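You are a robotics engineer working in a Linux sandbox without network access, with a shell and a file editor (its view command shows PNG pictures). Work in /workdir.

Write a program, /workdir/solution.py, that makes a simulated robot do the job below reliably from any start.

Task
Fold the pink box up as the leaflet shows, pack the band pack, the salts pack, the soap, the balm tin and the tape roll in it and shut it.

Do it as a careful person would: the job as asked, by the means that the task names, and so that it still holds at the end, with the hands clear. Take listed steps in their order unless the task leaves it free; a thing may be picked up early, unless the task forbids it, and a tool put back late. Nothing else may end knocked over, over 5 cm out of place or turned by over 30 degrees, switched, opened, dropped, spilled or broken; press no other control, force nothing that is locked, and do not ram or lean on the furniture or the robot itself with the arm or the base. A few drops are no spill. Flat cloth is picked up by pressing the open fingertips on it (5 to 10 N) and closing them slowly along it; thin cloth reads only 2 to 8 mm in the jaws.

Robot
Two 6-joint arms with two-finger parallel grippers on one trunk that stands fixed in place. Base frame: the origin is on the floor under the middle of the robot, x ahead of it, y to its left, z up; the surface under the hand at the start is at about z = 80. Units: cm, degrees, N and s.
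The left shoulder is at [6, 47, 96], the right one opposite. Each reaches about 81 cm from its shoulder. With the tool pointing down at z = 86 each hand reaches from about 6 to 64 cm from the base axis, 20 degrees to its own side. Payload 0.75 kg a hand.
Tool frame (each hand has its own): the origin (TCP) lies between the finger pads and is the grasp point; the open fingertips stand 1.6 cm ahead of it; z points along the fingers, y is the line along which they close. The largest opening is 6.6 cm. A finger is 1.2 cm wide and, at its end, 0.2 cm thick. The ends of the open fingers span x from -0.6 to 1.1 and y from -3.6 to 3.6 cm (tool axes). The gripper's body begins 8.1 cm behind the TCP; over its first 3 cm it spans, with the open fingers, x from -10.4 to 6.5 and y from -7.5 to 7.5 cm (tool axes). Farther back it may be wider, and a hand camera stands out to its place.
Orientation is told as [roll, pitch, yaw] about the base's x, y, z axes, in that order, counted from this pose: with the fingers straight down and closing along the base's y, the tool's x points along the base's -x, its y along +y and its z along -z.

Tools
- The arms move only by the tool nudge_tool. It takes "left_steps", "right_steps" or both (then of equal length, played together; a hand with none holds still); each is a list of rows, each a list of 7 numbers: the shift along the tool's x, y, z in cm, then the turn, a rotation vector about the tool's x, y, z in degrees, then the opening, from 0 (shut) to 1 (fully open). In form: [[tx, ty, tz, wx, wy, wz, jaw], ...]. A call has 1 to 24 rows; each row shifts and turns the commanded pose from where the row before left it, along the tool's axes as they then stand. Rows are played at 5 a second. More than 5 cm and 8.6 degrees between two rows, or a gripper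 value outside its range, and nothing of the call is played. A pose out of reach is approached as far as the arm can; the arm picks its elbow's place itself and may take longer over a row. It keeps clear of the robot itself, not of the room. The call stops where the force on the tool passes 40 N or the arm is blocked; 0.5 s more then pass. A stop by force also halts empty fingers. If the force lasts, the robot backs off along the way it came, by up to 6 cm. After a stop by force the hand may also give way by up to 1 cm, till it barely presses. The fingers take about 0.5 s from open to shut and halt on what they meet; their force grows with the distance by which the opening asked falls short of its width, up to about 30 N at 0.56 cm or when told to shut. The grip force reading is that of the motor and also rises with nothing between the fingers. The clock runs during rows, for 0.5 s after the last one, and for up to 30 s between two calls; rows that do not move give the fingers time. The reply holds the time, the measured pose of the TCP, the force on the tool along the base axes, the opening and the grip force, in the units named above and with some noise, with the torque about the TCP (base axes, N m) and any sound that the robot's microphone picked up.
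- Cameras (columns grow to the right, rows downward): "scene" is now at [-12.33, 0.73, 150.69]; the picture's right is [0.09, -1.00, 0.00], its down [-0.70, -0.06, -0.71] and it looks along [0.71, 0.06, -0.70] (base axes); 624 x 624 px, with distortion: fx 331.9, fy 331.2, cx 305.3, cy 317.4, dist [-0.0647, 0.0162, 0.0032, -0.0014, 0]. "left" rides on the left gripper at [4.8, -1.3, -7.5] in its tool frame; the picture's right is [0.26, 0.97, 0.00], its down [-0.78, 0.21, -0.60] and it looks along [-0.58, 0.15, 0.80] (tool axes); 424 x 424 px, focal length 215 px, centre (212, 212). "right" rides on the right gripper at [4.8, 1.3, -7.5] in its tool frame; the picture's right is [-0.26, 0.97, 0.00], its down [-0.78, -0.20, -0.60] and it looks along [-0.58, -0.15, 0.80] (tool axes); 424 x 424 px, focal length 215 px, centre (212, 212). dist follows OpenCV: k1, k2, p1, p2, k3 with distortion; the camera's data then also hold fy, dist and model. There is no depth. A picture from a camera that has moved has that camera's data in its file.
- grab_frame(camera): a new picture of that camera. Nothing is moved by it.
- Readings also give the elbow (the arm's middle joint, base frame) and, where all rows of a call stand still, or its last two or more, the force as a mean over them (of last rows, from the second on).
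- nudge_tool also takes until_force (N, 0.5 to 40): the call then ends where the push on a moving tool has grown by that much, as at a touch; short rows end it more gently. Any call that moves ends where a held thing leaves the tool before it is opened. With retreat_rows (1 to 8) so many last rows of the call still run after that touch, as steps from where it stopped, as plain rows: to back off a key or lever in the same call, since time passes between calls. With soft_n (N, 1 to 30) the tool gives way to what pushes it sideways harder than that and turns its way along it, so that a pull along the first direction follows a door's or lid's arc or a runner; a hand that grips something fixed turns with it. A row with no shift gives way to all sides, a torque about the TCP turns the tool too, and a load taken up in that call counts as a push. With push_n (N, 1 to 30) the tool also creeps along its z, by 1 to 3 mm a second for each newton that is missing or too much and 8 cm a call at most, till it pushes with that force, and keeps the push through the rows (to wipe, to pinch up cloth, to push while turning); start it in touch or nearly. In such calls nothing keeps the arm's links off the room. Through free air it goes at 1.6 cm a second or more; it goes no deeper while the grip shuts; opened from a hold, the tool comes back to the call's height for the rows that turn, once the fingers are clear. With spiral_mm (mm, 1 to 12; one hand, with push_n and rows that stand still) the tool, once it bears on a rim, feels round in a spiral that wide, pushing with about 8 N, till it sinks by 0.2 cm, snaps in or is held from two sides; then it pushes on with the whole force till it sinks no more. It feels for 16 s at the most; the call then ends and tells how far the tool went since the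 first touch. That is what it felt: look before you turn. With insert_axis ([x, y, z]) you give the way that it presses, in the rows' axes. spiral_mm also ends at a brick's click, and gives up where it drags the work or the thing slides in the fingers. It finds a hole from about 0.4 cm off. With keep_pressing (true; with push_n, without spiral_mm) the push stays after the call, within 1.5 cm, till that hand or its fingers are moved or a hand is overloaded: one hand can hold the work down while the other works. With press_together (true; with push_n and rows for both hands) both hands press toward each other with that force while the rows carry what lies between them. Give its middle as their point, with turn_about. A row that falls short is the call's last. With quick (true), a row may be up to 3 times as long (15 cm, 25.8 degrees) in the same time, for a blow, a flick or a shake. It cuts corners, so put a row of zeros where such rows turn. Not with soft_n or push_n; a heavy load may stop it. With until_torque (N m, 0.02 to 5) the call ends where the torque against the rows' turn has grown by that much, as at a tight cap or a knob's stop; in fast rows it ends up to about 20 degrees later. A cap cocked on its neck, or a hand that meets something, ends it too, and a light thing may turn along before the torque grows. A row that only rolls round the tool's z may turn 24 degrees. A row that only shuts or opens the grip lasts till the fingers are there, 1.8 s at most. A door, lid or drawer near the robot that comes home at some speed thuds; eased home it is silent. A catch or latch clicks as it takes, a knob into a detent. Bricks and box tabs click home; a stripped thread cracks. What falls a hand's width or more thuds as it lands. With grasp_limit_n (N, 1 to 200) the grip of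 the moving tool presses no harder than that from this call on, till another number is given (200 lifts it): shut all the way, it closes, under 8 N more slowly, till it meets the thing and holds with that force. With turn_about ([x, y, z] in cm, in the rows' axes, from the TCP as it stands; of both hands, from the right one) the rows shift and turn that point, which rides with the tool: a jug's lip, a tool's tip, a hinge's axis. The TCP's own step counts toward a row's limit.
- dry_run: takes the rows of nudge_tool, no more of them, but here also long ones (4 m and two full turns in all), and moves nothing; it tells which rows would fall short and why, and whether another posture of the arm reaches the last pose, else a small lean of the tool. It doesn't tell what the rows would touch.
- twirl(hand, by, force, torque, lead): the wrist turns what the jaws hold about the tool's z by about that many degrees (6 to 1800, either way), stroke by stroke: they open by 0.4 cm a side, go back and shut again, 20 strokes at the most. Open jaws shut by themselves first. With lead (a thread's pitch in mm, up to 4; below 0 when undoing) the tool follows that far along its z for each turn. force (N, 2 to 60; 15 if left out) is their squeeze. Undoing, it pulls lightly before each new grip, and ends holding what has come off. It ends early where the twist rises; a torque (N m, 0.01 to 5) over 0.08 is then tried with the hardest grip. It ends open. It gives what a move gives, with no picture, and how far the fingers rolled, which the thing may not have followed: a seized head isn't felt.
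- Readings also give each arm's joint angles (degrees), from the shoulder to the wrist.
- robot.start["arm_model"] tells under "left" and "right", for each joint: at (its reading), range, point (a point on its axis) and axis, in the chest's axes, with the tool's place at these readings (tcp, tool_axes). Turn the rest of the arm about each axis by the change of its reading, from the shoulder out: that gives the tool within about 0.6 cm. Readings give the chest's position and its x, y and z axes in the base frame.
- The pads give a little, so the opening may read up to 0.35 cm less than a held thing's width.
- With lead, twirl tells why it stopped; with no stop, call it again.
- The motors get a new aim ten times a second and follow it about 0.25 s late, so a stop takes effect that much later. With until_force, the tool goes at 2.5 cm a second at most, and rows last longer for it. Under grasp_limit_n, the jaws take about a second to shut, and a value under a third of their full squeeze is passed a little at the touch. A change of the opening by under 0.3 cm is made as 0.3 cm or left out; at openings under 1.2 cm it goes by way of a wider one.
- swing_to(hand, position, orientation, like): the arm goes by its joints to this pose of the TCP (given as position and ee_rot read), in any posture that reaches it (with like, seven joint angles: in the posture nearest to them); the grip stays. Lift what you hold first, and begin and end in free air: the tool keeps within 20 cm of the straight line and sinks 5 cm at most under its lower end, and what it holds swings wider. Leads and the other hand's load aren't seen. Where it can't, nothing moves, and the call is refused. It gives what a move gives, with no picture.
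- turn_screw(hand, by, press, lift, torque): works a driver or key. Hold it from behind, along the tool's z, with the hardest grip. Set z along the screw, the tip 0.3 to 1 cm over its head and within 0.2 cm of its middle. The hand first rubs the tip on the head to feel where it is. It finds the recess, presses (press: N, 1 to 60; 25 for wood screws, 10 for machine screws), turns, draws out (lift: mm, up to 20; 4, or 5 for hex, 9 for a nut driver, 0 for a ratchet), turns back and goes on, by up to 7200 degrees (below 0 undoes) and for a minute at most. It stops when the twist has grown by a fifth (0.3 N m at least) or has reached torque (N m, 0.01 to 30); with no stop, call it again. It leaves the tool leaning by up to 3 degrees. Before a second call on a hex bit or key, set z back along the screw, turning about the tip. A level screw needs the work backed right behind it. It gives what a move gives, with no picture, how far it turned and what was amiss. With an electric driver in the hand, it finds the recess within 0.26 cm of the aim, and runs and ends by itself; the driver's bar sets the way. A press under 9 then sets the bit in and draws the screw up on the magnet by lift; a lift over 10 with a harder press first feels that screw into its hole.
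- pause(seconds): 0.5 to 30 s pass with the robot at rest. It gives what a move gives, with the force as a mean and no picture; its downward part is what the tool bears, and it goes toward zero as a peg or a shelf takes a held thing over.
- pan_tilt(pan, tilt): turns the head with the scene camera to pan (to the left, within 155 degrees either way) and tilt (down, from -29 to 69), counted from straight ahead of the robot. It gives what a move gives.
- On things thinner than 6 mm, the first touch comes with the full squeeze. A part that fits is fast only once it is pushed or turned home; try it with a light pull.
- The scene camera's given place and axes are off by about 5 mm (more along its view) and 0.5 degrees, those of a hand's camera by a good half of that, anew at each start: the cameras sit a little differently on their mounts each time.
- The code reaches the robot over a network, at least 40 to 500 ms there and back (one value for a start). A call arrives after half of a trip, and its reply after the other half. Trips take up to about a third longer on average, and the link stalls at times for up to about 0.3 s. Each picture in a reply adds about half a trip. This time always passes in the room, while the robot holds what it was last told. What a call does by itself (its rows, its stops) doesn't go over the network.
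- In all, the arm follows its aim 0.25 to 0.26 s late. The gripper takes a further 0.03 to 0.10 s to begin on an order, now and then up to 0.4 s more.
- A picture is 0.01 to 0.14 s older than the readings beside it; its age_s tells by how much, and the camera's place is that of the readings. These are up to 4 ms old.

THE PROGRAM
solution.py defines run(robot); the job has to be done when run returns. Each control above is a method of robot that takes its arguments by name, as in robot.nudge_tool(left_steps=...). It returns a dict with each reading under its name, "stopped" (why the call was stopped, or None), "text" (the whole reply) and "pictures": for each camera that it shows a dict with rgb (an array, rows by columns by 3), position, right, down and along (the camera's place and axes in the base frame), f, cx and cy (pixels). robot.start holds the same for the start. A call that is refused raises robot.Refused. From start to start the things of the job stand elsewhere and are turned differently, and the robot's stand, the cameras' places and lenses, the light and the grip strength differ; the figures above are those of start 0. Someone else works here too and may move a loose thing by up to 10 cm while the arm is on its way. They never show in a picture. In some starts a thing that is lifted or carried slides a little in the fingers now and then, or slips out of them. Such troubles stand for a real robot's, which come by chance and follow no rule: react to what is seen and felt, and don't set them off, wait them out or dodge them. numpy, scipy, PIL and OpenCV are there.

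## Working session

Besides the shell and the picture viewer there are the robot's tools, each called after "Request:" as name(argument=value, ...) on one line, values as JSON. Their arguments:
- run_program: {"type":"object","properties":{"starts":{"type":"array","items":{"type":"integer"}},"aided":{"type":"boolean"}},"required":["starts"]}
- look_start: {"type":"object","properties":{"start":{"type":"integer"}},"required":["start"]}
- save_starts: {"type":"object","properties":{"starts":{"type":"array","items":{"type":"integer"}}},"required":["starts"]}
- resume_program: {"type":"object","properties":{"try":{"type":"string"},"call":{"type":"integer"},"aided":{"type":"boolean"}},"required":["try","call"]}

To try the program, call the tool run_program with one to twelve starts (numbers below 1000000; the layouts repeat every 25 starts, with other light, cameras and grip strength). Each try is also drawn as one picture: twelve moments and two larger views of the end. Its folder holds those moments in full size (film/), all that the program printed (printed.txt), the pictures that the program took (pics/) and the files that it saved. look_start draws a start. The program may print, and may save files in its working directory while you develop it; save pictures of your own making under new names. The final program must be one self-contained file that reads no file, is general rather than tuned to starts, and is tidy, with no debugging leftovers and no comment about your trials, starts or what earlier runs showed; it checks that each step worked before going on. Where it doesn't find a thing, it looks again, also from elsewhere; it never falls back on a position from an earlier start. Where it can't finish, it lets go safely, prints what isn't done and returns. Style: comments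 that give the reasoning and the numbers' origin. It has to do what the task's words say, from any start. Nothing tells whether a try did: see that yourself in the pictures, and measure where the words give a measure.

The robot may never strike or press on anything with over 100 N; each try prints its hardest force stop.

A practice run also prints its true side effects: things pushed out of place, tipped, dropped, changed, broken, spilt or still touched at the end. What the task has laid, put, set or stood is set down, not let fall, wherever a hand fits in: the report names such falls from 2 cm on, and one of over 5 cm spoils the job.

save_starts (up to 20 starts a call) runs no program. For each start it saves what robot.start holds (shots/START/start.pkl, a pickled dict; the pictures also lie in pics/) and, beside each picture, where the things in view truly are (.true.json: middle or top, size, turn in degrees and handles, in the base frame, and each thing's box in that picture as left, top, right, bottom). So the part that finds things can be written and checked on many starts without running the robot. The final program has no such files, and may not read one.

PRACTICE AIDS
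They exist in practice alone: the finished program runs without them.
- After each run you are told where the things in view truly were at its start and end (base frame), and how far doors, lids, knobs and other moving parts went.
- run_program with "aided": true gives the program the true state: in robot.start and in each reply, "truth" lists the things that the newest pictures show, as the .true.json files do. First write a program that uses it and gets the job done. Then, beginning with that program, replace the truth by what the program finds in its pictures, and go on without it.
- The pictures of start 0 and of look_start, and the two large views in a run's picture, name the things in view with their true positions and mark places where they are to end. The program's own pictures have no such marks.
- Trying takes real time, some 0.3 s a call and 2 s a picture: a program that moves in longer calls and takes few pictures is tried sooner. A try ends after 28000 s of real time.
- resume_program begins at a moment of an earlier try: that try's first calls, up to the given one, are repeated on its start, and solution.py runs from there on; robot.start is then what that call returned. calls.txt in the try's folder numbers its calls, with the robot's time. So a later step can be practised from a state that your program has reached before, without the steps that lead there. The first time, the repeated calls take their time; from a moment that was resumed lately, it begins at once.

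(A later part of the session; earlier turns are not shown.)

```bash
cd /workdir; ls; ls src runs; cat mk.sh last.sh
```

```text
dev.py
f.py
geo.py
idn.py
last.sh
lay.py
mk.sh
mont.py
pics
plot.py
rect.py
rect2.py
runs
shots
solution.py
src
start0
t1.py
v
runs:
003_start2
004_start16
005_start16
006_start16
007_start16
008_start16
009_start16
010_start16
011_start16
012_start16
013_start16
014_start16
015_start0

src:
00_head.py
10_arm.py
20_model.py
30_vision.py
40_moves.py
50_job.py
dbg.py
dev_job.py
e1.py
e2.py
e3.py
exp_base.py
kin.py
lib0.py
x1.py
x2.py
x3.py
x4.py
x5.py
cd /workdir; cat src/[0-5]*.py src/dbg.py src/dev_job.py src/$1.py > solution.py
cd /workdir; d=$(ls -d runs/* | tail -1); echo $d; grep -v '^     ' $d/printed.txt | cut -c1-260 | tail -${1:-60}; cp $d/sheet.png v/a.png 2>/dev/null
```

```bash
cd /workdir; cat src/00_head.py src/10_arm.py
```

```text
import math

import cv2
import numpy as np
from scipy.spatial.transform import Rotation

TABLE = 80.0            # height of the bench top, cm
OPEN = 6.6              # largest opening of the jaws, cm
TIP = np.array([0.3, 0.0, 1.6])         # midway between the fingertips, in tool axes
DOWN = np.diag([-1.0, 1.0, -1.0])       # tool axes at orientation [0, 0, 0]
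X, Y, Z = np.eye(3)


class Trouble(Exception):
    """A step did not work and cannot be put right."""


# ---------------------------------------------------------------- geometry

def rot(v):
    """Rotation matrix of a rotation vector in radians."""
    a = math.sqrt(v[0] * v[0] + v[1] * v[1] + v[2] * v[2])
    if a < 1e-12:
        return np.eye(3)
    x, y, z = v[0] / a, v[1] / a, v[2] / a
    c, s = math.cos(a), math.sin(a)
    k = 1 - c
    return np.array([[c + x * x * k, x * y * k - z * s, x * z * k + y * s],
                     [x * y * k + z * s, c + y * y * k, y * z * k - x * s],
                     [x * z * k - y * s, y * z * k + x * s, c + z * z * k]])


def turn(axis, degrees):
    return rot(unit(axis) * math.radians(degrees))


def rotvec(R):
    return Rotation.from_matrix(R).as_rotvec()


def unit(v):
    v = np.asarray(v, float)
    return v / np.linalg.norm(v)


def orthonormal(R):
    u, _, vt = np.linalg.svd(R)
    return u @ vt


def wrap(degrees, period=360.0):
    return (degrees + period / 2) % period - period / 2


def vec(*values):
    return np.array(values, float)


# ---------------------------------------------------------------- the arms

MOVING = [0, 1, 3, 4, 5, 6]     # the third of the seven listed joints is rigid
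STIFFNESS = 100 * vec(140, 280, 240, 30, 50, 20)     # N cm a radian, from pressing on the bench


class Chain:
    """Kinematics of one arm, from robot.start["arm_model"]."""

    def __init__(self, model, chest):
        self.at = np.radians(np.array(model["at"])[MOVING])
        self.range = np.radians(np.array(model["range"])[MOVING])
        self.point = np.array(model["point"])[MOVING] + chest
        self.axis = np.array([unit(model["axis"][j]) for j in MOVING])
        self.tcp = np.array(model["tcp"]) + chest
        self.R = orthonormal(np.array(model["tool_axes"]).T)
        self.shoulder = self.point[1]

    def forward(self, q):
        """TCP, tool axes, joint axes and joint places at the joint angles q."""
        R, t = np.eye(3), np.zeros(3)
        axes, points = [], []
        for a, p, d in zip(self.axis, self.point, q - self.at):
            axes.append(R @ a)
            points.append(R @ p + t)
            step = rot(a * d)
            R, t = R @ step, R @ (p - step @ p) + t
        return R @ self.tcp + t, R @ self.R, np.array(axes), np.array(points)

    def inverse(self, p, R, q):
        """Joint angles near q for a pose, and by how much they miss it (cm)."""
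        q = q.copy()
        for _ in range(40):
            p1, R1, axes, points = self.forward(q)
            # A turn counts with the 20 cm from the wrist to the TCP.
            miss = np.r_[p - p1, 20 * rotvec(R @ R1.T)]
            if np.abs(miss).max() < 2e-3:
                break
            J = np.vstack([np.cross(axes, p1 - points).T, 20 * axes.T])
            d = np.linalg.solve(J.T @ J + 0.3 * np.eye(6), J.T @ miss)
            q = np.clip(q + d * min(1, 0.4 / (np.abs(d).max() + 1e-12)), *self.range.T)
        return q, float(np.linalg.norm(miss))


class Pose:
    """The place of the point midway between the fingertips, the tool's axes, the opening (cm).

    press (N) is the push down on the bench; squeeze (cm) is how far the opening that is
    asked for falls short of the true one.
    """

    def __init__(self, tip, R, gap, press=0.0, squeeze=0.0):
        self.tip, self.R, self.gap = np.array(tip, float), R, gap
        self.press, self.squeeze = press, squeeze

    def but(self, shift=0.0, **changes):
        other = Pose(**dict(vars(self), **changes))
        other.tip += shift
        return other

    def toward(self, other, f):
        blend = {k: (1 - f) * v + f * getattr(other, k) for k, v in vars(self).items()}
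        return Pose(**dict(blend, R=rot(f * rotvec(other.R @ self.R.T)) @ self.R))


class Arm:
    """One arm, driven in true coordinates.

    Two things stand between a command and the fingertips. Each joint trails its
    command by a dead band, which is learnt from the readings and added ahead of time.
    And the readings are off by a turn and a shift, which the hand camera measures.
    """

    def __init__(self, robot, name):
        self.robot, self.name = robot, name
        start = robot.start
        self.chain = Chain(start["arm_model"][name], np.array(start["chest position"]))
        self.take(start)
        self.command = self.chain.forward(self.q)[:2]
        self.q_command = self.q.copy()
        self.learnt = np.zeros((2, 6))
        self.twist, self.offset = np.eye(3), np.zeros(3)    # true pose from read pose
        self.mount = np.zeros(3)        # the camera's true place less its given one, tool axes
        self.goal = self.pose()

    def take(self, reply):
        self.reply = reply
        self.read_p = np.array(reply[self.name + "_position"], float)
        self.read_R = Rotation.from_euler(
            "xyz", reply[self.name + "_ee_rot"], degrees=True).as_matrix() @ DOWN
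        self.width = reply[self.name + "_grip_width"]
        rough = np.radians(np.array(reply[self.name + "_joint angles"])[MOVING])
        self.q = self.chain.inverse(self.read_p, self.read_R, rough)[0]

    def pose(self):
        R = self.twist @ self.read_R
        return Pose(self.read_p + self.offset + R @ TIP, R, self.width)

    def solve(self, pose, q):
        return self.chain.inverse(pose.tip - pose.R @ TIP - self.offset, self.twist.T @ pose.R, q)

    def load(self, pose, q):
        """Lead of the command over each joint that makes the pose's push."""
        tcp, R, axes, points = self.chain.forward(q)
        return -pose.press * np.cross(axes, tcp + R @ TIP - points)[:, 2] / STIFFNESS

    def band(self, q):
        """Lead of the command over each joint as it moves down (row 0) or up (row 1).

        Measured in slow steps. The shoulder's friction grows with the arm's reach.
        """
        wrist = self.chain.forward(q)[3][4]
        reach = np.linalg.norm((wrist - self.chain.shoulder)[:2])
        lift = max(0.7, 1.4 + 0.06 * (reach - 38))
        return self.learnt + np.radians([[-0.2, -lift, -0.5, -0.35, -0.45, -0.3],
                                         [0.2, 0.6, 0.55, 0.35, 0.45, 0.3]])

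    def plan(self, poses, speed):
        """Rows that lead through the poses; a row takes 0.2 s and speed is in cm/s."""
        path, last = [], self.goal
        for pose in poses:
            # A turn moves the wrist, 20 cm behind the tips, about 0.35 cm a degree.
            angle = math.degrees(np.linalg.norm(rotvec(pose.R @ last.R.T)))
            way = np.linalg.norm(pose.tip - last.tip)
            n = max(1, math.ceil(max(way, 0.2 * angle) / (0.2 * speed) - 0.01),
                    math.ceil(angle / 6.5), math.ceil(way / 3))
            path += [last.toward(pose, (i + 1) / n) for i in range(n)]
            last = pose
        rows, states = [], []
        q, (p0, R0) = self.q, self.command
        lead = self.q_command - q - self.load(self.goal, q)
        for pose in path:
            q1, miss = self.solve(pose, q)
            if miss > 0.1 or q1[2] < math.radians(12):
                raise Trouble("a pose is out of the %s arm's reach" % self.name)
            band = self.band(q1)
            moves = np.abs(q1 - q) > math.radians(0.05)
            lead = np.where(moves, np.where(q1 > q, band[1], band[0]), np.clip(lead, *band))
            if pose.press > 0 and q1[1] - q[1] > -math.radians(0.25):
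                lead[1] = band[1, 1]            # a shoulder at rest would swallow the push
            q_command = q1 + lead + self.load(pose, q1)
            q = np.where(moves, q1, q)
            p1, R1 = self.chain.forward(q_command)[:2]
            spin = rotvec(R0.T @ R1)
            n = max(math.ceil(np.linalg.norm(p1 - p0) / 4.9),
                    math.ceil(math.degrees(np.linalg.norm(spin)) / 8.5), 1)
            for i in range(n):
                Ri = R0 @ rot(spin * i / n)
                rows.append([float(v) for v in (*(Ri.T @ (p1 - p0) / n), *np.degrees(spin / n),
                                                min(1.0, max(0.0, (pose.gap - pose.squeeze) / OPEN)))])
                states.append((q_command, pose))
            p0, R0 = p1, R1
        return rows, states

    def posture(self, pose):
        """Joint angles for a pose, with the elbow up and the wrist bent down."""
        q = np.radians([30.0, 25, 95, 0, 55, 30])
        level = Pose(pose.tip, DOWN, 0)
        pointing = rotvec(Rotation.align_vectors(pose.R[:, 2], -Z)[0].as_matrix())
        for f in (0.0, 0.35, 0.7, 1.0):
            q = self.solve(level.but(R=rot(f * pointing) @ DOWN), q)[0]
        _, R, axes, _ = self.chain.forward(q)
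        q[5] = math.radians(wrap(math.degrees(q[5] + rotvec(self.twist.T @ pose.R @ R.T) @ axes[5])))
        return self.solve(pose, q)

    def ease(self, poses):
        """Degrees left to the nearest awkward posture along a path; below 0 it is no good.

        Awkward are a joint's stop, an elbow near straight and a wrist near straight,
        where the forearm and the hand would have to spin against each other.
        """
        q, miss = self.posture(poses[0])
        least = math.inf
        for pose in poses:
            q, miss = self.solve(pose, q)
            if miss > 0.1:
                return -90 - miss
            a, (low, high) = np.degrees(q), np.degrees(self.chain.range.T)
            least = min(least, (a - low).min() - 6, (high - a).min() - 6, a[2] - 22, abs(a[4]) - 14)
        return least

    def travel(self, pose, over, speed=22.0):
        """Go to a pose through free air, with the fingertips at the height over or higher."""
        start = self.goal.but(press=0.0, squeeze=0.0)
        up, down = (p.but(Z * max(0.0, over - p.tip[2])) for p in (start, pose))
        q0, (q1, miss) = self.solve(up, self.q)[0], self.posture(down)
        if miss > 0.1:
            raise Trouble("a pose is out of the %s arm's reach" % self.name)
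        # The joints are blended, so that the hand rolls the way its stops allow.
        n = 1 + int(np.abs(q1 - q0).max() / math.radians(20))
        path = [up] if up.tip[2] > start.tip[2] + 0.2 else []
        for f in np.arange(1, n + 1) / n:
            R = self.twist @ self.chain.forward(q0 + f * (q1 - q0))[1]
            path.append(up.toward(down, f).but(R=R))
        if down.tip[2] > pose.tip[2] + 0.2:
            path.append(pose)
        if not self.move(*path, speed=speed):
            raise Trouble("the %s arm met something on its way" % self.name)

    def move(self, *poses, speed=12.0, rest=0, **options):
        """Go through the poses; rest adds so many rows that stand still."""
        rows, states = self.plan(poses, speed)
        rows += [[0.0] * 6 + rows[-1][6:]] * rest
        states += states[-1:] * rest
        for i in range(0, len(rows), 24):
            self.take(self.robot.nudge_tool(**{self.name + "_steps": rows[i:i + 24]}, **options))
            self.q_command, self.goal = states[min(i + 24, len(rows)) - 1]
            self.command = self.chain.forward(self.q_command)[:2]
            if self.reply["stopped"] or "out of reach" in self.reply["text"]:
                # The robot has dropped its command and holds where it is.
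                self.q_command = self.q.copy()
                self.command = self.chain.forward(self.q)[:2]
                self.goal = self.pose().but(gap=self.goal.gap)
                return False
        return True

    def settle(self, within=0.08, tries=4):
        """Close in on the goal in free air, and learn the dead bands on the way."""
        for _ in range(tries):
            now = self.pose()
            angle = np.linalg.norm(rotvec(self.goal.R @ now.R.T))
            if np.linalg.norm(now.tip - self.goal.tip) + 3 * angle < within + 0.02:
                return
            before = self.q
            wanted = self.solve(self.goal, before)[0] - before
            self.move(self.goal)
            band, lead = self.band(self.q), self.q_command - self.q
            for j in np.flatnonzero(np.abs(wanted) > math.radians(0.05)):
                side = int(wanted[j] > 0)
                self.learnt[side, j] += 0.7 * np.clip(lead[j] - band[side, j], -0.01, 0.01)

    def wait(self, seconds):
        self.take(self.robot.pause(seconds=seconds))

    def grip(self, gap, **options):
        return self.move(self.goal.but(gap=gap), **options)
```

```bash
cd /workdir; cat src/20_model.py src/30_vision.py
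```

```text
# ---------------------------------------------------------------- the blank

# The blank in its own frame, in cm, measured on pictures of it: the origin is under the
# middle of the floor, y points to the lid and x along the front wall. Panels that come
# in pairs end in "-" or "+" after the sign of their x.
CARD = 0.3
HALF_X, FRONT_Y, BACK_Y = 11.15, -8.17, 8.15        # the creases round the floor
WALL = 4.9
EAR_Y, TOP_Y, INNER_Y, INNER_END = 7.83, -13.07, -13.73, -18.5
LID_Y, LID_X, FLAP_Y, FLAP_END, WING_END = 13.06, 10.78, 28.35, 32.4, 14.9


class Panel:
    """A stiff panel. Its outline starts with the two ends of its crease."""

    def __init__(self, parent, outline, joined=(), marks=()):
        self.parent, self.outline = parent, np.array(outline, float)
        a, b = self.outline[:2]
        along = unit(b - a)
        out = vec(-along[1], along[0])
        if out @ (self.outline.mean(0) - a) < 0:
            out = -out
        self.pivot = vec(*(a + b) / 2, CARD / 2)
        self.out = vec(*out, 0)
        self.axis = np.cross(self.out, Z)       # a positive angle lifts the panel
        self.length = ((self.outline - a) @ out).max()
        self.hull = cv2.convexHull(self.outline.astype(np.float32))[:, 0].astype(float)
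        # Cut edges and creases, each as two ends and the direction away from the card.
        self.cuts, self.creases = [], []
        for i, a in enumerate(self.outline):
            b = self.outline[(i + 1) % len(self.outline)]
            n = unit(vec(b[1] - a[1], a[0] - b[0]))
            if n @ (a - self.outline.mean(0)) < 0:
                n = -n
            if i == 0 and parent:
                self.creases.append((a, b, n))
            elif i not in joined:
                self.cuts.append((a, b, n))
        self.cuts += [tuple(np.array(v, float) for v in mark) for mark in marks]


def make_panels():
    def across(x0, y0, x1, y1):
        return [(-x0, y0), (x0, y0), (x1, y1), (-x1, y1)]

    slots = [mark for s in (-1, 1) for mark in (
        ((4.25 * s, -7.37), (7.85 * s, -7.37), (0, -1)),
        ((4.25 * s, -7.82), (7.85 * s, -7.82), (0, 1)))]
    panels = {
        "floor": Panel(None, across(HALF_X, FRONT_Y, HALF_X, BACK_Y), range(4), slots),
        "front": Panel("floor", across(11.28, FRONT_Y, 11.28, TOP_Y), [2]),
        "top": Panel("front", across(10.8, TOP_Y, 10.78, INNER_Y), [2]),
        "inner": Panel("top", across(10.78, INNER_Y, 10.55, INNER_END), [2], [
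            ((x0, y), (x1, y), (0, -1)) for x0, x1, y in (
                (-10.5, -7.9, INNER_END), (-7.5, -4.6, -18.8), (-4.2, 4.2, INNER_END),
                (4.6, 7.5, -18.8), (7.9, 10.5, INNER_END))]),
        "back": Panel("floor", across(11.25, BACK_Y, 11.25, LID_Y), [2]),
        "lid": Panel("back", across(LID_X, LID_Y, LID_X, FLAP_Y), range(4)),
        "flap": Panel("lid", across(10.35, FLAP_Y, 9.2, FLAP_END))}
    for s, tag in ((-1, "-"), (1, "+")):
        def mirrored(*points):
            return [(s * x, y) for x, y in points]
        panels["side" + tag] = Panel("floor", mirrored(
            (HALF_X, -EAR_Y), (HALF_X, EAR_Y), (16.07, EAR_Y), (16.07, -EAR_Y)), [1, 3])
        panels["front ear" + tag] = Panel("side" + tag, mirrored(
            (11.42, -EAR_Y), (15.95, -EAR_Y), (15.9, -11.9), (14.9, -13.85), (11.42, -13.85)))
        panels["back ear" + tag] = Panel("side" + tag, mirrored(
            (11.5, EAR_Y), (15.95, EAR_Y), (15.9, 11.5), (14.95, 13.4), (11.5, 13.4)))
        panels["wing" + tag] = Panel("lid", mirrored(
            (LID_X, 13.55), (LID_X, 27.6), (WING_END, 26.1), (WING_END, 18.3), (13.9, 16.0),
            (12.6, 14.45)))
    return panels


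PANELS = make_panels()
HINGES = [name for name in PANELS if name != "floor"]


class Box:
    """Where the blank lies and how far each crease is folded (degrees)."""

    def __init__(self, x, y, yaw):
        self.p, self.R = vec(x, y, TABLE), turn(Z, yaw)
        self.angle = dict.fromkeys(HINGES, 0.0)

    def copy(self, **angles):
        other = Box(0, 0, 0)
        other.p, other.R, other.angle = self.p.copy(), self.R.copy(), dict(self.angle, **angles)
        return other

    @property
    def yaw(self):
        return math.degrees(math.atan2(self.R[1, 0], self.R[0, 0]))

    def at(self, x, y, z=0.0):
        return self.p + self.R @ vec(x, y, z)

    def frames(self):
        """For each panel the turn and shift that take its flat points to the base frame."""
        frames = {"floor": (self.R, self.p)}
        for name in HINGES:
            panel = PANELS[name]
            R, t = frames[panel.parent]
            fold = turn(panel.axis, self.angle[name])
            frames[name] = (R @ fold, R @ (panel.pivot - fold @ panel.pivot) + t)
        return frames


# ---------------------------------------------------------------- pictures

def sample(image, uv):
    """Bilinear lookup at pixel coordinates of any shape."""
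    flat = np.ascontiguousarray(uv, np.float32).reshape(-1, uv.shape[-2], 2)
    out = cv2.remap(image, flat, None, cv2.INTER_LINEAR, borderMode=cv2.BORDER_REPLICATE)
    return out.reshape(uv.shape[:-1] + image.shape[2:])


def disc(radius):
    return cv2.getStructuringElement(cv2.MORPH_ELLIPSE, (2 * radius + 1,) * 2)


class View:
    """A picture with the best guess of where its camera truly was."""

    def __init__(self, picture, arm=None):
        self.arm, self.rgb = arm, np.asarray(picture["rgb"])
        self.f = vec(picture["f"], picture.get("fy", picture["f"]))
        self.centre = vec(picture["cx"], picture["cy"]) - 0.5
        self.dist = np.array(picture.get("dist", np.zeros(5)), float)
        self.p = np.array(picture["position"], float)
        self.R = orthonormal(np.array([picture[k] for k in ("right", "down", "along")]).T)
        self.pivot = self.p
        if arm:
            self.read = arm.read_p, arm.read_R
            lever = self.p - arm.read_p + arm.read_R @ arm.mount
            self.pivot = arm.read_p + arm.offset
            self.p, self.R = self.pivot + arm.twist @ lever, arm.twist @ self.R
        self.given = self.p, self.R
        # Logarithms make the contrasts independent of exposure and colour cast.
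        log = np.log(cv2.GaussianBlur(self.rgb.astype(np.float32), (0, 0), 0.8) + 12)
        self.log = log
        self.light = log.mean(2)
        self.pink = log[..., 0] + log[..., 2] - 2 * log[..., 1]
        # The robot is nearly black: broad dark patches may hide anything.
        bright = np.percentile(self.rgb.max(2), 90)
        dark = (cv2.blur(self.rgb.max(2), (3, 3)) < 0.42 * bright) & (self.pink < 0.22)
        self.dark = cv2.morphologyEx(dark.astype(np.uint8), cv2.MORPH_OPEN, disc(3))
        self.hidden = cv2.dilate(self.dark, disc(4))
        if arm:
            pose = arm.pose()
            for s in (-1, 1):
                tip = pose.tip + pose.R @ vec(0, s * pose.gap / 2, -0.2)
                cv2.circle(self.hidden, tuple(int(v) for v in self.project(tip)), 16, 1, -1)

    def depth(self, points):
        return (points - self.p) @ self.R[:, 2]

    def project(self, points):
        c = (points - self.p) @ self.R
        xy = np.clip(c[..., :2] / np.maximum(c[..., 2:], 1e-3), -2, 2)
        if self.dist.any():
            k1, k2, p1, p2, k3 = self.dist
            x, y = xy[..., 0], xy[..., 1]
            r2 = x * x + y * y
            k = 1 + r2 * (k1 + r2 * (k2 + r2 * k3))
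            xy = np.stack([x * k + 2 * p1 * x * y + p2 * (r2 + 2 * x * x),
                           y * k + 2 * p2 * x * y + p1 * (r2 + 2 * y * y)], -1)
        return xy * self.f + self.centre

    def rays(self, uv):
        K = np.array([[self.f[0], 0, self.centre[0]], [0, self.f[1], self.centre[1]], [0, 0, 1]])
        xy = cv2.undistortPoints(np.array(uv, float).reshape(-1, 1, 2), K, self.dist)[:, 0]
        return np.c_[xy, np.ones(len(xy))] @ self.R.T

    def inside(self, uv, margin=3):
        return ((uv > margin) & (uv < vec(*self.light.shape[::-1]) - 1 - margin)).all(-1)

    def shift(self, spin, move):
        """Correct the camera's pose by a turn about its pivot and a shift."""
        R = rot(spin)
        self.p, self.R = self.pivot + move + R @ (self.p - self.pivot), R @ self.R
        self.pivot = self.pivot + move

    def correction(self):
        """Turn and shift of the camera since the picture was taken."""
        p, R = self.given
        spin = self.R @ R.T
        return rotvec(spin), self.p - p - (np.eye(3) - spin.T) @ (self.p - self.pivot)

    def from_above(self, image, xs, ys, z):
        """The image laid on a level grid, and which cells it shows."""
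        grid = np.stack([*np.meshgrid(xs, ys), np.full((len(ys), len(xs)), z)], -1)
        uv = self.project(grid)
        return sample(image, uv), self.inside(uv) & (self.depth(grid) > 2)


def find_mount(view):
    """The hand camera's offset on its mount, from where it sees the open fingertips.

    The outlines are those of the fingers in the left camera; the right one is its mirror.
    """
    arm = view.arm
    outlines = ([(104, 151.3), (139.2, 148.2), (137.3, 169.5), (118.3, 203.5)],
                [(277.5, 242.6), (271.5, 200.6), (279.6, 183.6), (312.6, 202.6)])
    light = view.light if arm.name == "left" else view.light[:, ::-1].copy()
    shifts = np.stack(np.meshgrid(*[np.arange(-16, 16.1, 0.5)] * 2), -1)
    across, targets = [], []
    for side, outline in zip((-1, 1), np.array(outlines)):
        score = 0.0
        for a, b in zip(outline[:-1], outline[1:]):
            n = unit(vec(b[1] - a[1], a[0] - b[0]))
            uv = shifts[:, :, None] + np.linspace(a, b, 14)[2:-2]
            score = score + (sample(light, uv + n) - sample(light, uv - n)).mean(-1)
        uv = outline[1:3].mean(0) + shifts.reshape(-1, 2)[score.argmax()]
        if arm.name == "right":
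            uv[0], side = light.shape[1] - 1 - uv[0], -side
        ray = unit(view.rays(uv)[0])
        pose = arm.pose()
        across.append(np.eye(3) - np.outer(ray, ray))
        targets.append(across[-1] @ (pose.tip + side * pose.gap / 2 * pose.R[:, 1] - view.p))
    move = np.linalg.lstsq(np.vstack(across), np.concatenate(targets), rcond=None)[0]
    return arm.mount + arm.pose().R.T @ move


def find_blank(view):
    """The flat blank in a scene picture: its outline is slid and turned over the pink."""
    cell = 0.5
    xs, ys = np.arange(-10, 110, cell), np.arange(-50, 100, cell)
    pink, seen = view.from_above(view.pink, xs, ys, TABLE)
    seen &= view.from_above(view.dark, xs, ys, TABLE)[0] == 0
    # The card reads about 0.35 and the bench about -0.15.
    vote = (np.clip((pink - 0.1) / 0.15, -1, 1) * seen).astype(np.float32)
    best = (-np.inf,)
    for yaw in range(-180, 180, 3):
        shape = np.zeros((145, 145), np.uint8)
        for panel in PANELS.values():
            corners = panel.outline @ turn(Z, yaw)[:2, :2].T / cell + 72
            cv2.fillPoly(shape, [np.round(corners * 16).astype(np.int32)], 1, shift=4)
        template = 2.0 * shape - cv2.dilate(shape, disc(5))
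        _, score, _, (i, j) = cv2.minMaxLoc(
            cv2.matchTemplate(vote, template.astype(np.float32), cv2.TM_CCORR))
        best = max(best, (score / np.abs(template).sum(), xs[i + 72], ys[j + 72], yaw))
    return Box(*best[1:]), best[0]


# ---------------------------------------------------------------- fitting the model

def edge_samples():
    """Points along the cut edges and creases: panel, place, direction, normal, is crease."""
    rows = []
    for name, panel in PANELS.items():
        for crease, edges in enumerate((panel.cuts, panel.creases)):
            for a, b, n in edges:
                length = np.linalg.norm(b - a)
                count = max(1, round(length / (1.4 if length > 8 else 0.8)))
                rows += [(list(PANELS).index(name), *(a + (b - a) * (i + 0.5) / count),
                          *unit(b - a), *n, crease) for i in range(count) if length > 1]
    return np.array(rows)


SAMPLES = edge_samples()
OWNER, IS_CREASE = SAMPLES[:, 0].astype(int), SAMPLES[:, 7] > 0


def lineage(name):
    return [] if name == "floor" else [name] + lineage(PANELS[name].parent)


MOVED_BY = np.array([[hinge in lineage(name) for hinge in HINGES] for name in PANELS])


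def covered(points, owner, eye, frames):
    """Which points another panel hides from the eye."""
    out = np.zeros(len(points), bool)
    for k, (name, panel) in enumerate(PANELS.items()):
        R, t = frames[name]
        e, local = (eye - t) @ R, (points - t) @ R
        face = CARD if e[2] > CARD / 2 else 0.0
        behind = (face - local[:, 2]) * np.sign(e[2] - face) > 0.12
        f = (e[2] - face) / np.where(behind, e[2] - local[:, 2], 1.0)
        hit = e[:2] + f[:, None] * (local[:, :2] - e[:2])
        sides = np.roll(panel.hull, -1, 0) - panel.hull
        d = hit[:, None] - panel.hull
        within = (sides[:, 0] * d[..., 1] - sides[:, 1] * d[..., 0]) / np.hypot(*sides.T)
        out |= behind & (within.min(1) > -0.05) & (owner != k)
    return out


class Edges:
    """The model's edges as one view should see them."""

    def __init__(self, view, box, only=None):
        frames = box.frames()
        Rs = np.array([frames[name][0] for name in PANELS])[OWNER]
        ts = np.array([frames[name][1] for name in PANELS])[OWNER]
        flat = np.c_[SAMPLES[:, 1:3], np.full(len(SAMPLES), CARD / 2)]
        middle = np.einsum("nij,nj->ni", Rs, flat) + ts
        facing = np.einsum("ni,ni->n", view.p - middle, Rs[:, :, 2])
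        # What shows is the outline of the face that is turned to the camera.
        points = middle + np.sign(facing)[:, None] * CARD / 2 * Rs[:, :, 2]
        uv = view.project(points)
        along = view.project(points + 0.05 * np.einsum("nij,nj->ni", Rs[:, :, :2], SAMPLES[:, 3:5]))
        out = view.project(points + 0.05 * np.einsum("nij,nj->ni", Rs[:, :, :2], SAMPLES[:, 5:7]))
        along, out = (along - uv) / 0.05, (out - uv) / 0.05
        stretch = np.linalg.norm(along, axis=1)
        along /= stretch[:, None] + 1e-9
        normal = np.c_[along[:, 1], -along[:, 0]]
        scale = (normal * out).sum(1)           # pixels a cm, across the edge
        normal *= np.sign(scale)[:, None]
        angles = np.array([box.angle.get(name, 0.0) for name in PANELS])[OWNER]
        keep = view.inside(uv) & (view.depth(points) > 3) & (stretch > 1.2)
        keep &= ~IS_CREASE | ((facing > 0) & (np.abs(angles) < 100) & (np.abs(scale) > 2))
        if only is not None:
            keep &= only[OWNER]
        keep[keep] = ~covered(points[keep], OWNER[keep], view.p, frames)
        self.view, self.frames, self.index = view, frames, np.flatnonzero(keep)
        self.owner, self.crease, self.scale = OWNER[keep], IS_CREASE[keep], np.abs(scale[keep])
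        self.points, self.uv = points[keep], uv[keep]
        self.along, self.normal, self.angle = along[keep], normal[keep], angles[keep]

    def response(self, offsets):
        """How much the picture looks like each edge (0 to 1), at offsets across it."""
        view = self.view
        uv = self.uv[:, None] + offsets[None, :, None] * self.normal[:, None]
        n, t = self.normal[:, None], self.along[:, None]

        def strip(image, across):
            return sum(sample(image, uv + across * n + k * t) for k in (-2.0, 0.0, 2.0)) / 3

        # A cut edge has card on its inner side and something else, or other light, beyond.
        pink_in, pink_out = strip(view.pink, -1.3), strip(view.pink, 1.3)
        step = strip(view.light, -1.1) - strip(view.light, 1.1)
        cut = (np.maximum(pink_in - pink_out, 0) / 0.25 + np.abs(step) / 0.12)
        cut *= np.clip((strip(view.pink, -2.5) - 0.05) / 0.15, 0, 1)
        # A crease is a faint dark band about half a centimetre wide.
        half = np.clip(0.42 * self.scale, 2, 9)[:, None, None]
        band = (strip(view.light, -half) + strip(view.light, half)) / 2 - strip(view.light, 0)
        fold = np.maximum(band, 0) / 0.03 * (np.minimum(pink_in, pink_out) > 0.15)
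        value = np.where(self.crease[:, None], fold, cut)
        known = view.inside(uv) & (sample(view.hidden, uv) == 0)
        return value / (1 + value) * known, known

    def by_motion(self):
        """Pixels across each edge for a cm of motion of its point, along the base axes."""
        return np.stack([((self.view.project(self.points + 0.01 * e) - self.uv)
                          * self.normal).sum(1) / 0.01 for e in np.eye(3)], 1)


def fit(views, box, loose=None, slide=0.5, spin=1.5, lift=0.0, reach=(12, 7, 4, 2.5, 2.5)):
    """Move the model, and correct the cameras, till its edges lie on those of the pictures.

    loose gives the creases that may have changed, each with its spread in degrees; slide
    (cm), spin and lift (degrees) are the spreads of the box's pose. Returns the new box,
    with box.found, the share of each panel's edges in view that was found, and
    box.spread, what is left of the creases' spreads.
    """
    loose = loose or {}
    before, box = box, box.copy()
    free = [h for h in HINGES if h in loose]
    spreads = [[math.radians(lift) + 1e-5] * 2 + [math.radians(spin) + 1e-5]
               + [slide + 1e-4] * 2 + [0.2 * lift + 1e-4], np.radians([loose[h] for h in free])]
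    spreads = np.concatenate(spreads + [view.spread for view in views])
    first = 6 + len(free)
    for width in reach:
        offsets = np.linspace(-width, width, int(min(61, 6 * width + 1)) | 1)
        rows, misses, weights, owners = [], [], [], []
        for k, view in enumerate(views):
            edges = Edges(view, box)
            if not len(edges.uv):
                continue
            value, known = edges.response(offsets)
            peak = np.zeros_like(known)
            peak[:, 1:-1] = ((value[:, 1:-1] >= value[:, :-2]) & (value[:, 1:-1] > value[:, 2:])
                             & known[:, :-2] & known[:, 2:])
            liked = value * peak * np.exp(-0.5 * (offsets / width) ** 2)
            best, i = liked.argmax(1), np.arange(len(value))
            a, b, c = (value[i, np.clip(best + d, 0, len(offsets) - 1)] for d in (-1, 0, 1))
            fine = np.clip(0.5 * (a - c) / np.minimum(a - 2 * b + c, -1e-6), -0.5, 0.5)
            weight = np.clip((b * peak[i, best] - 0.25) / 0.3, 0, 1)
            weight *= np.where(edges.crease, np.where(np.abs(edges.angle) < 20, 0.5, 0.15), 1.0)
            g = edges.by_motion()
            J = np.zeros((len(g), len(spreads)))
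            J[:, :3], J[:, 3:6] = np.cross(edges.points - box.p, g), g
            for j, hinge in enumerate(free):
                R, t = edges.frames[hinge]
                panel = PANELS[hinge]
                J[:, 6 + j] = (np.cross(edges.points - R @ panel.pivot - t, g) @ (R @ panel.axis)
                               * MOVED_BY[edges.owner, HINGES.index(hinge)])
            J[:, first + 6 * k:first + 6 * k + 6] = -np.c_[np.cross(edges.points - view.pivot, g), g]
            shown = known[:, len(offsets) // 2] | (weight > 0)
            rows.append(J[shown])
            misses.append((offsets[best] + fine * (offsets[1] - offsets[0]))[shown])
            weights.append(weight[shown])
            owners.append(np.where(edges.crease, -1, edges.owner)[shown])
        if not rows:
            raise Trouble("the box is out of sight")
        J, miss, weight, owner = (np.concatenate(v) for v in (rows, misses, weights, owners))
        gone = np.concatenate([rotvec(box.R @ before.R.T), box.p - before.p,
                               np.radians([box.angle[h] - before.angle[h] for h in free])]
                              + [np.concatenate(view.correction()) for view in views])
        d = np.zeros(len(spreads))
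        for tight in (1.0, 0.7, 0.5, 0.35, 0.3, 0.3):
            # Neighbouring samples err alike, so each counts as if it were 2 px off.
            w = weight / (1 + ((miss - J @ d) / (tight * width)) ** 2) ** 2 / max(2, width / 3) ** 2
            H = (J.T * w) @ J + np.diag(spreads ** -2.0)
            d = np.linalg.solve(H, (J.T * w) @ miss - gone / spreads ** 2)
        box.R, box.p = rot(d[:3]) @ box.R, box.p + d[3:6]
        for j, hinge in enumerate(free):
            box.angle[hinge] += math.degrees(d[6 + j])
        for k, view in enumerate(views):
            view.shift(*d[first + 6 * k:first + 6 * k + 6].reshape(2, 3))
    good = (weight > 0) & (np.abs(miss - J @ d) < 1.5)
    box.found = {name: (int(good[owner == k].sum()), int((owner == k).sum()))
                 for k, name in enumerate(PANELS)}
    box.quality = float(good.mean()) if len(good) else 0.0
    box.count = int(good.sum())
    left = np.degrees(np.sqrt(np.diag(np.linalg.inv(H))))
    box.spread = dict(zip(free, left[6:first]))
    return box
```

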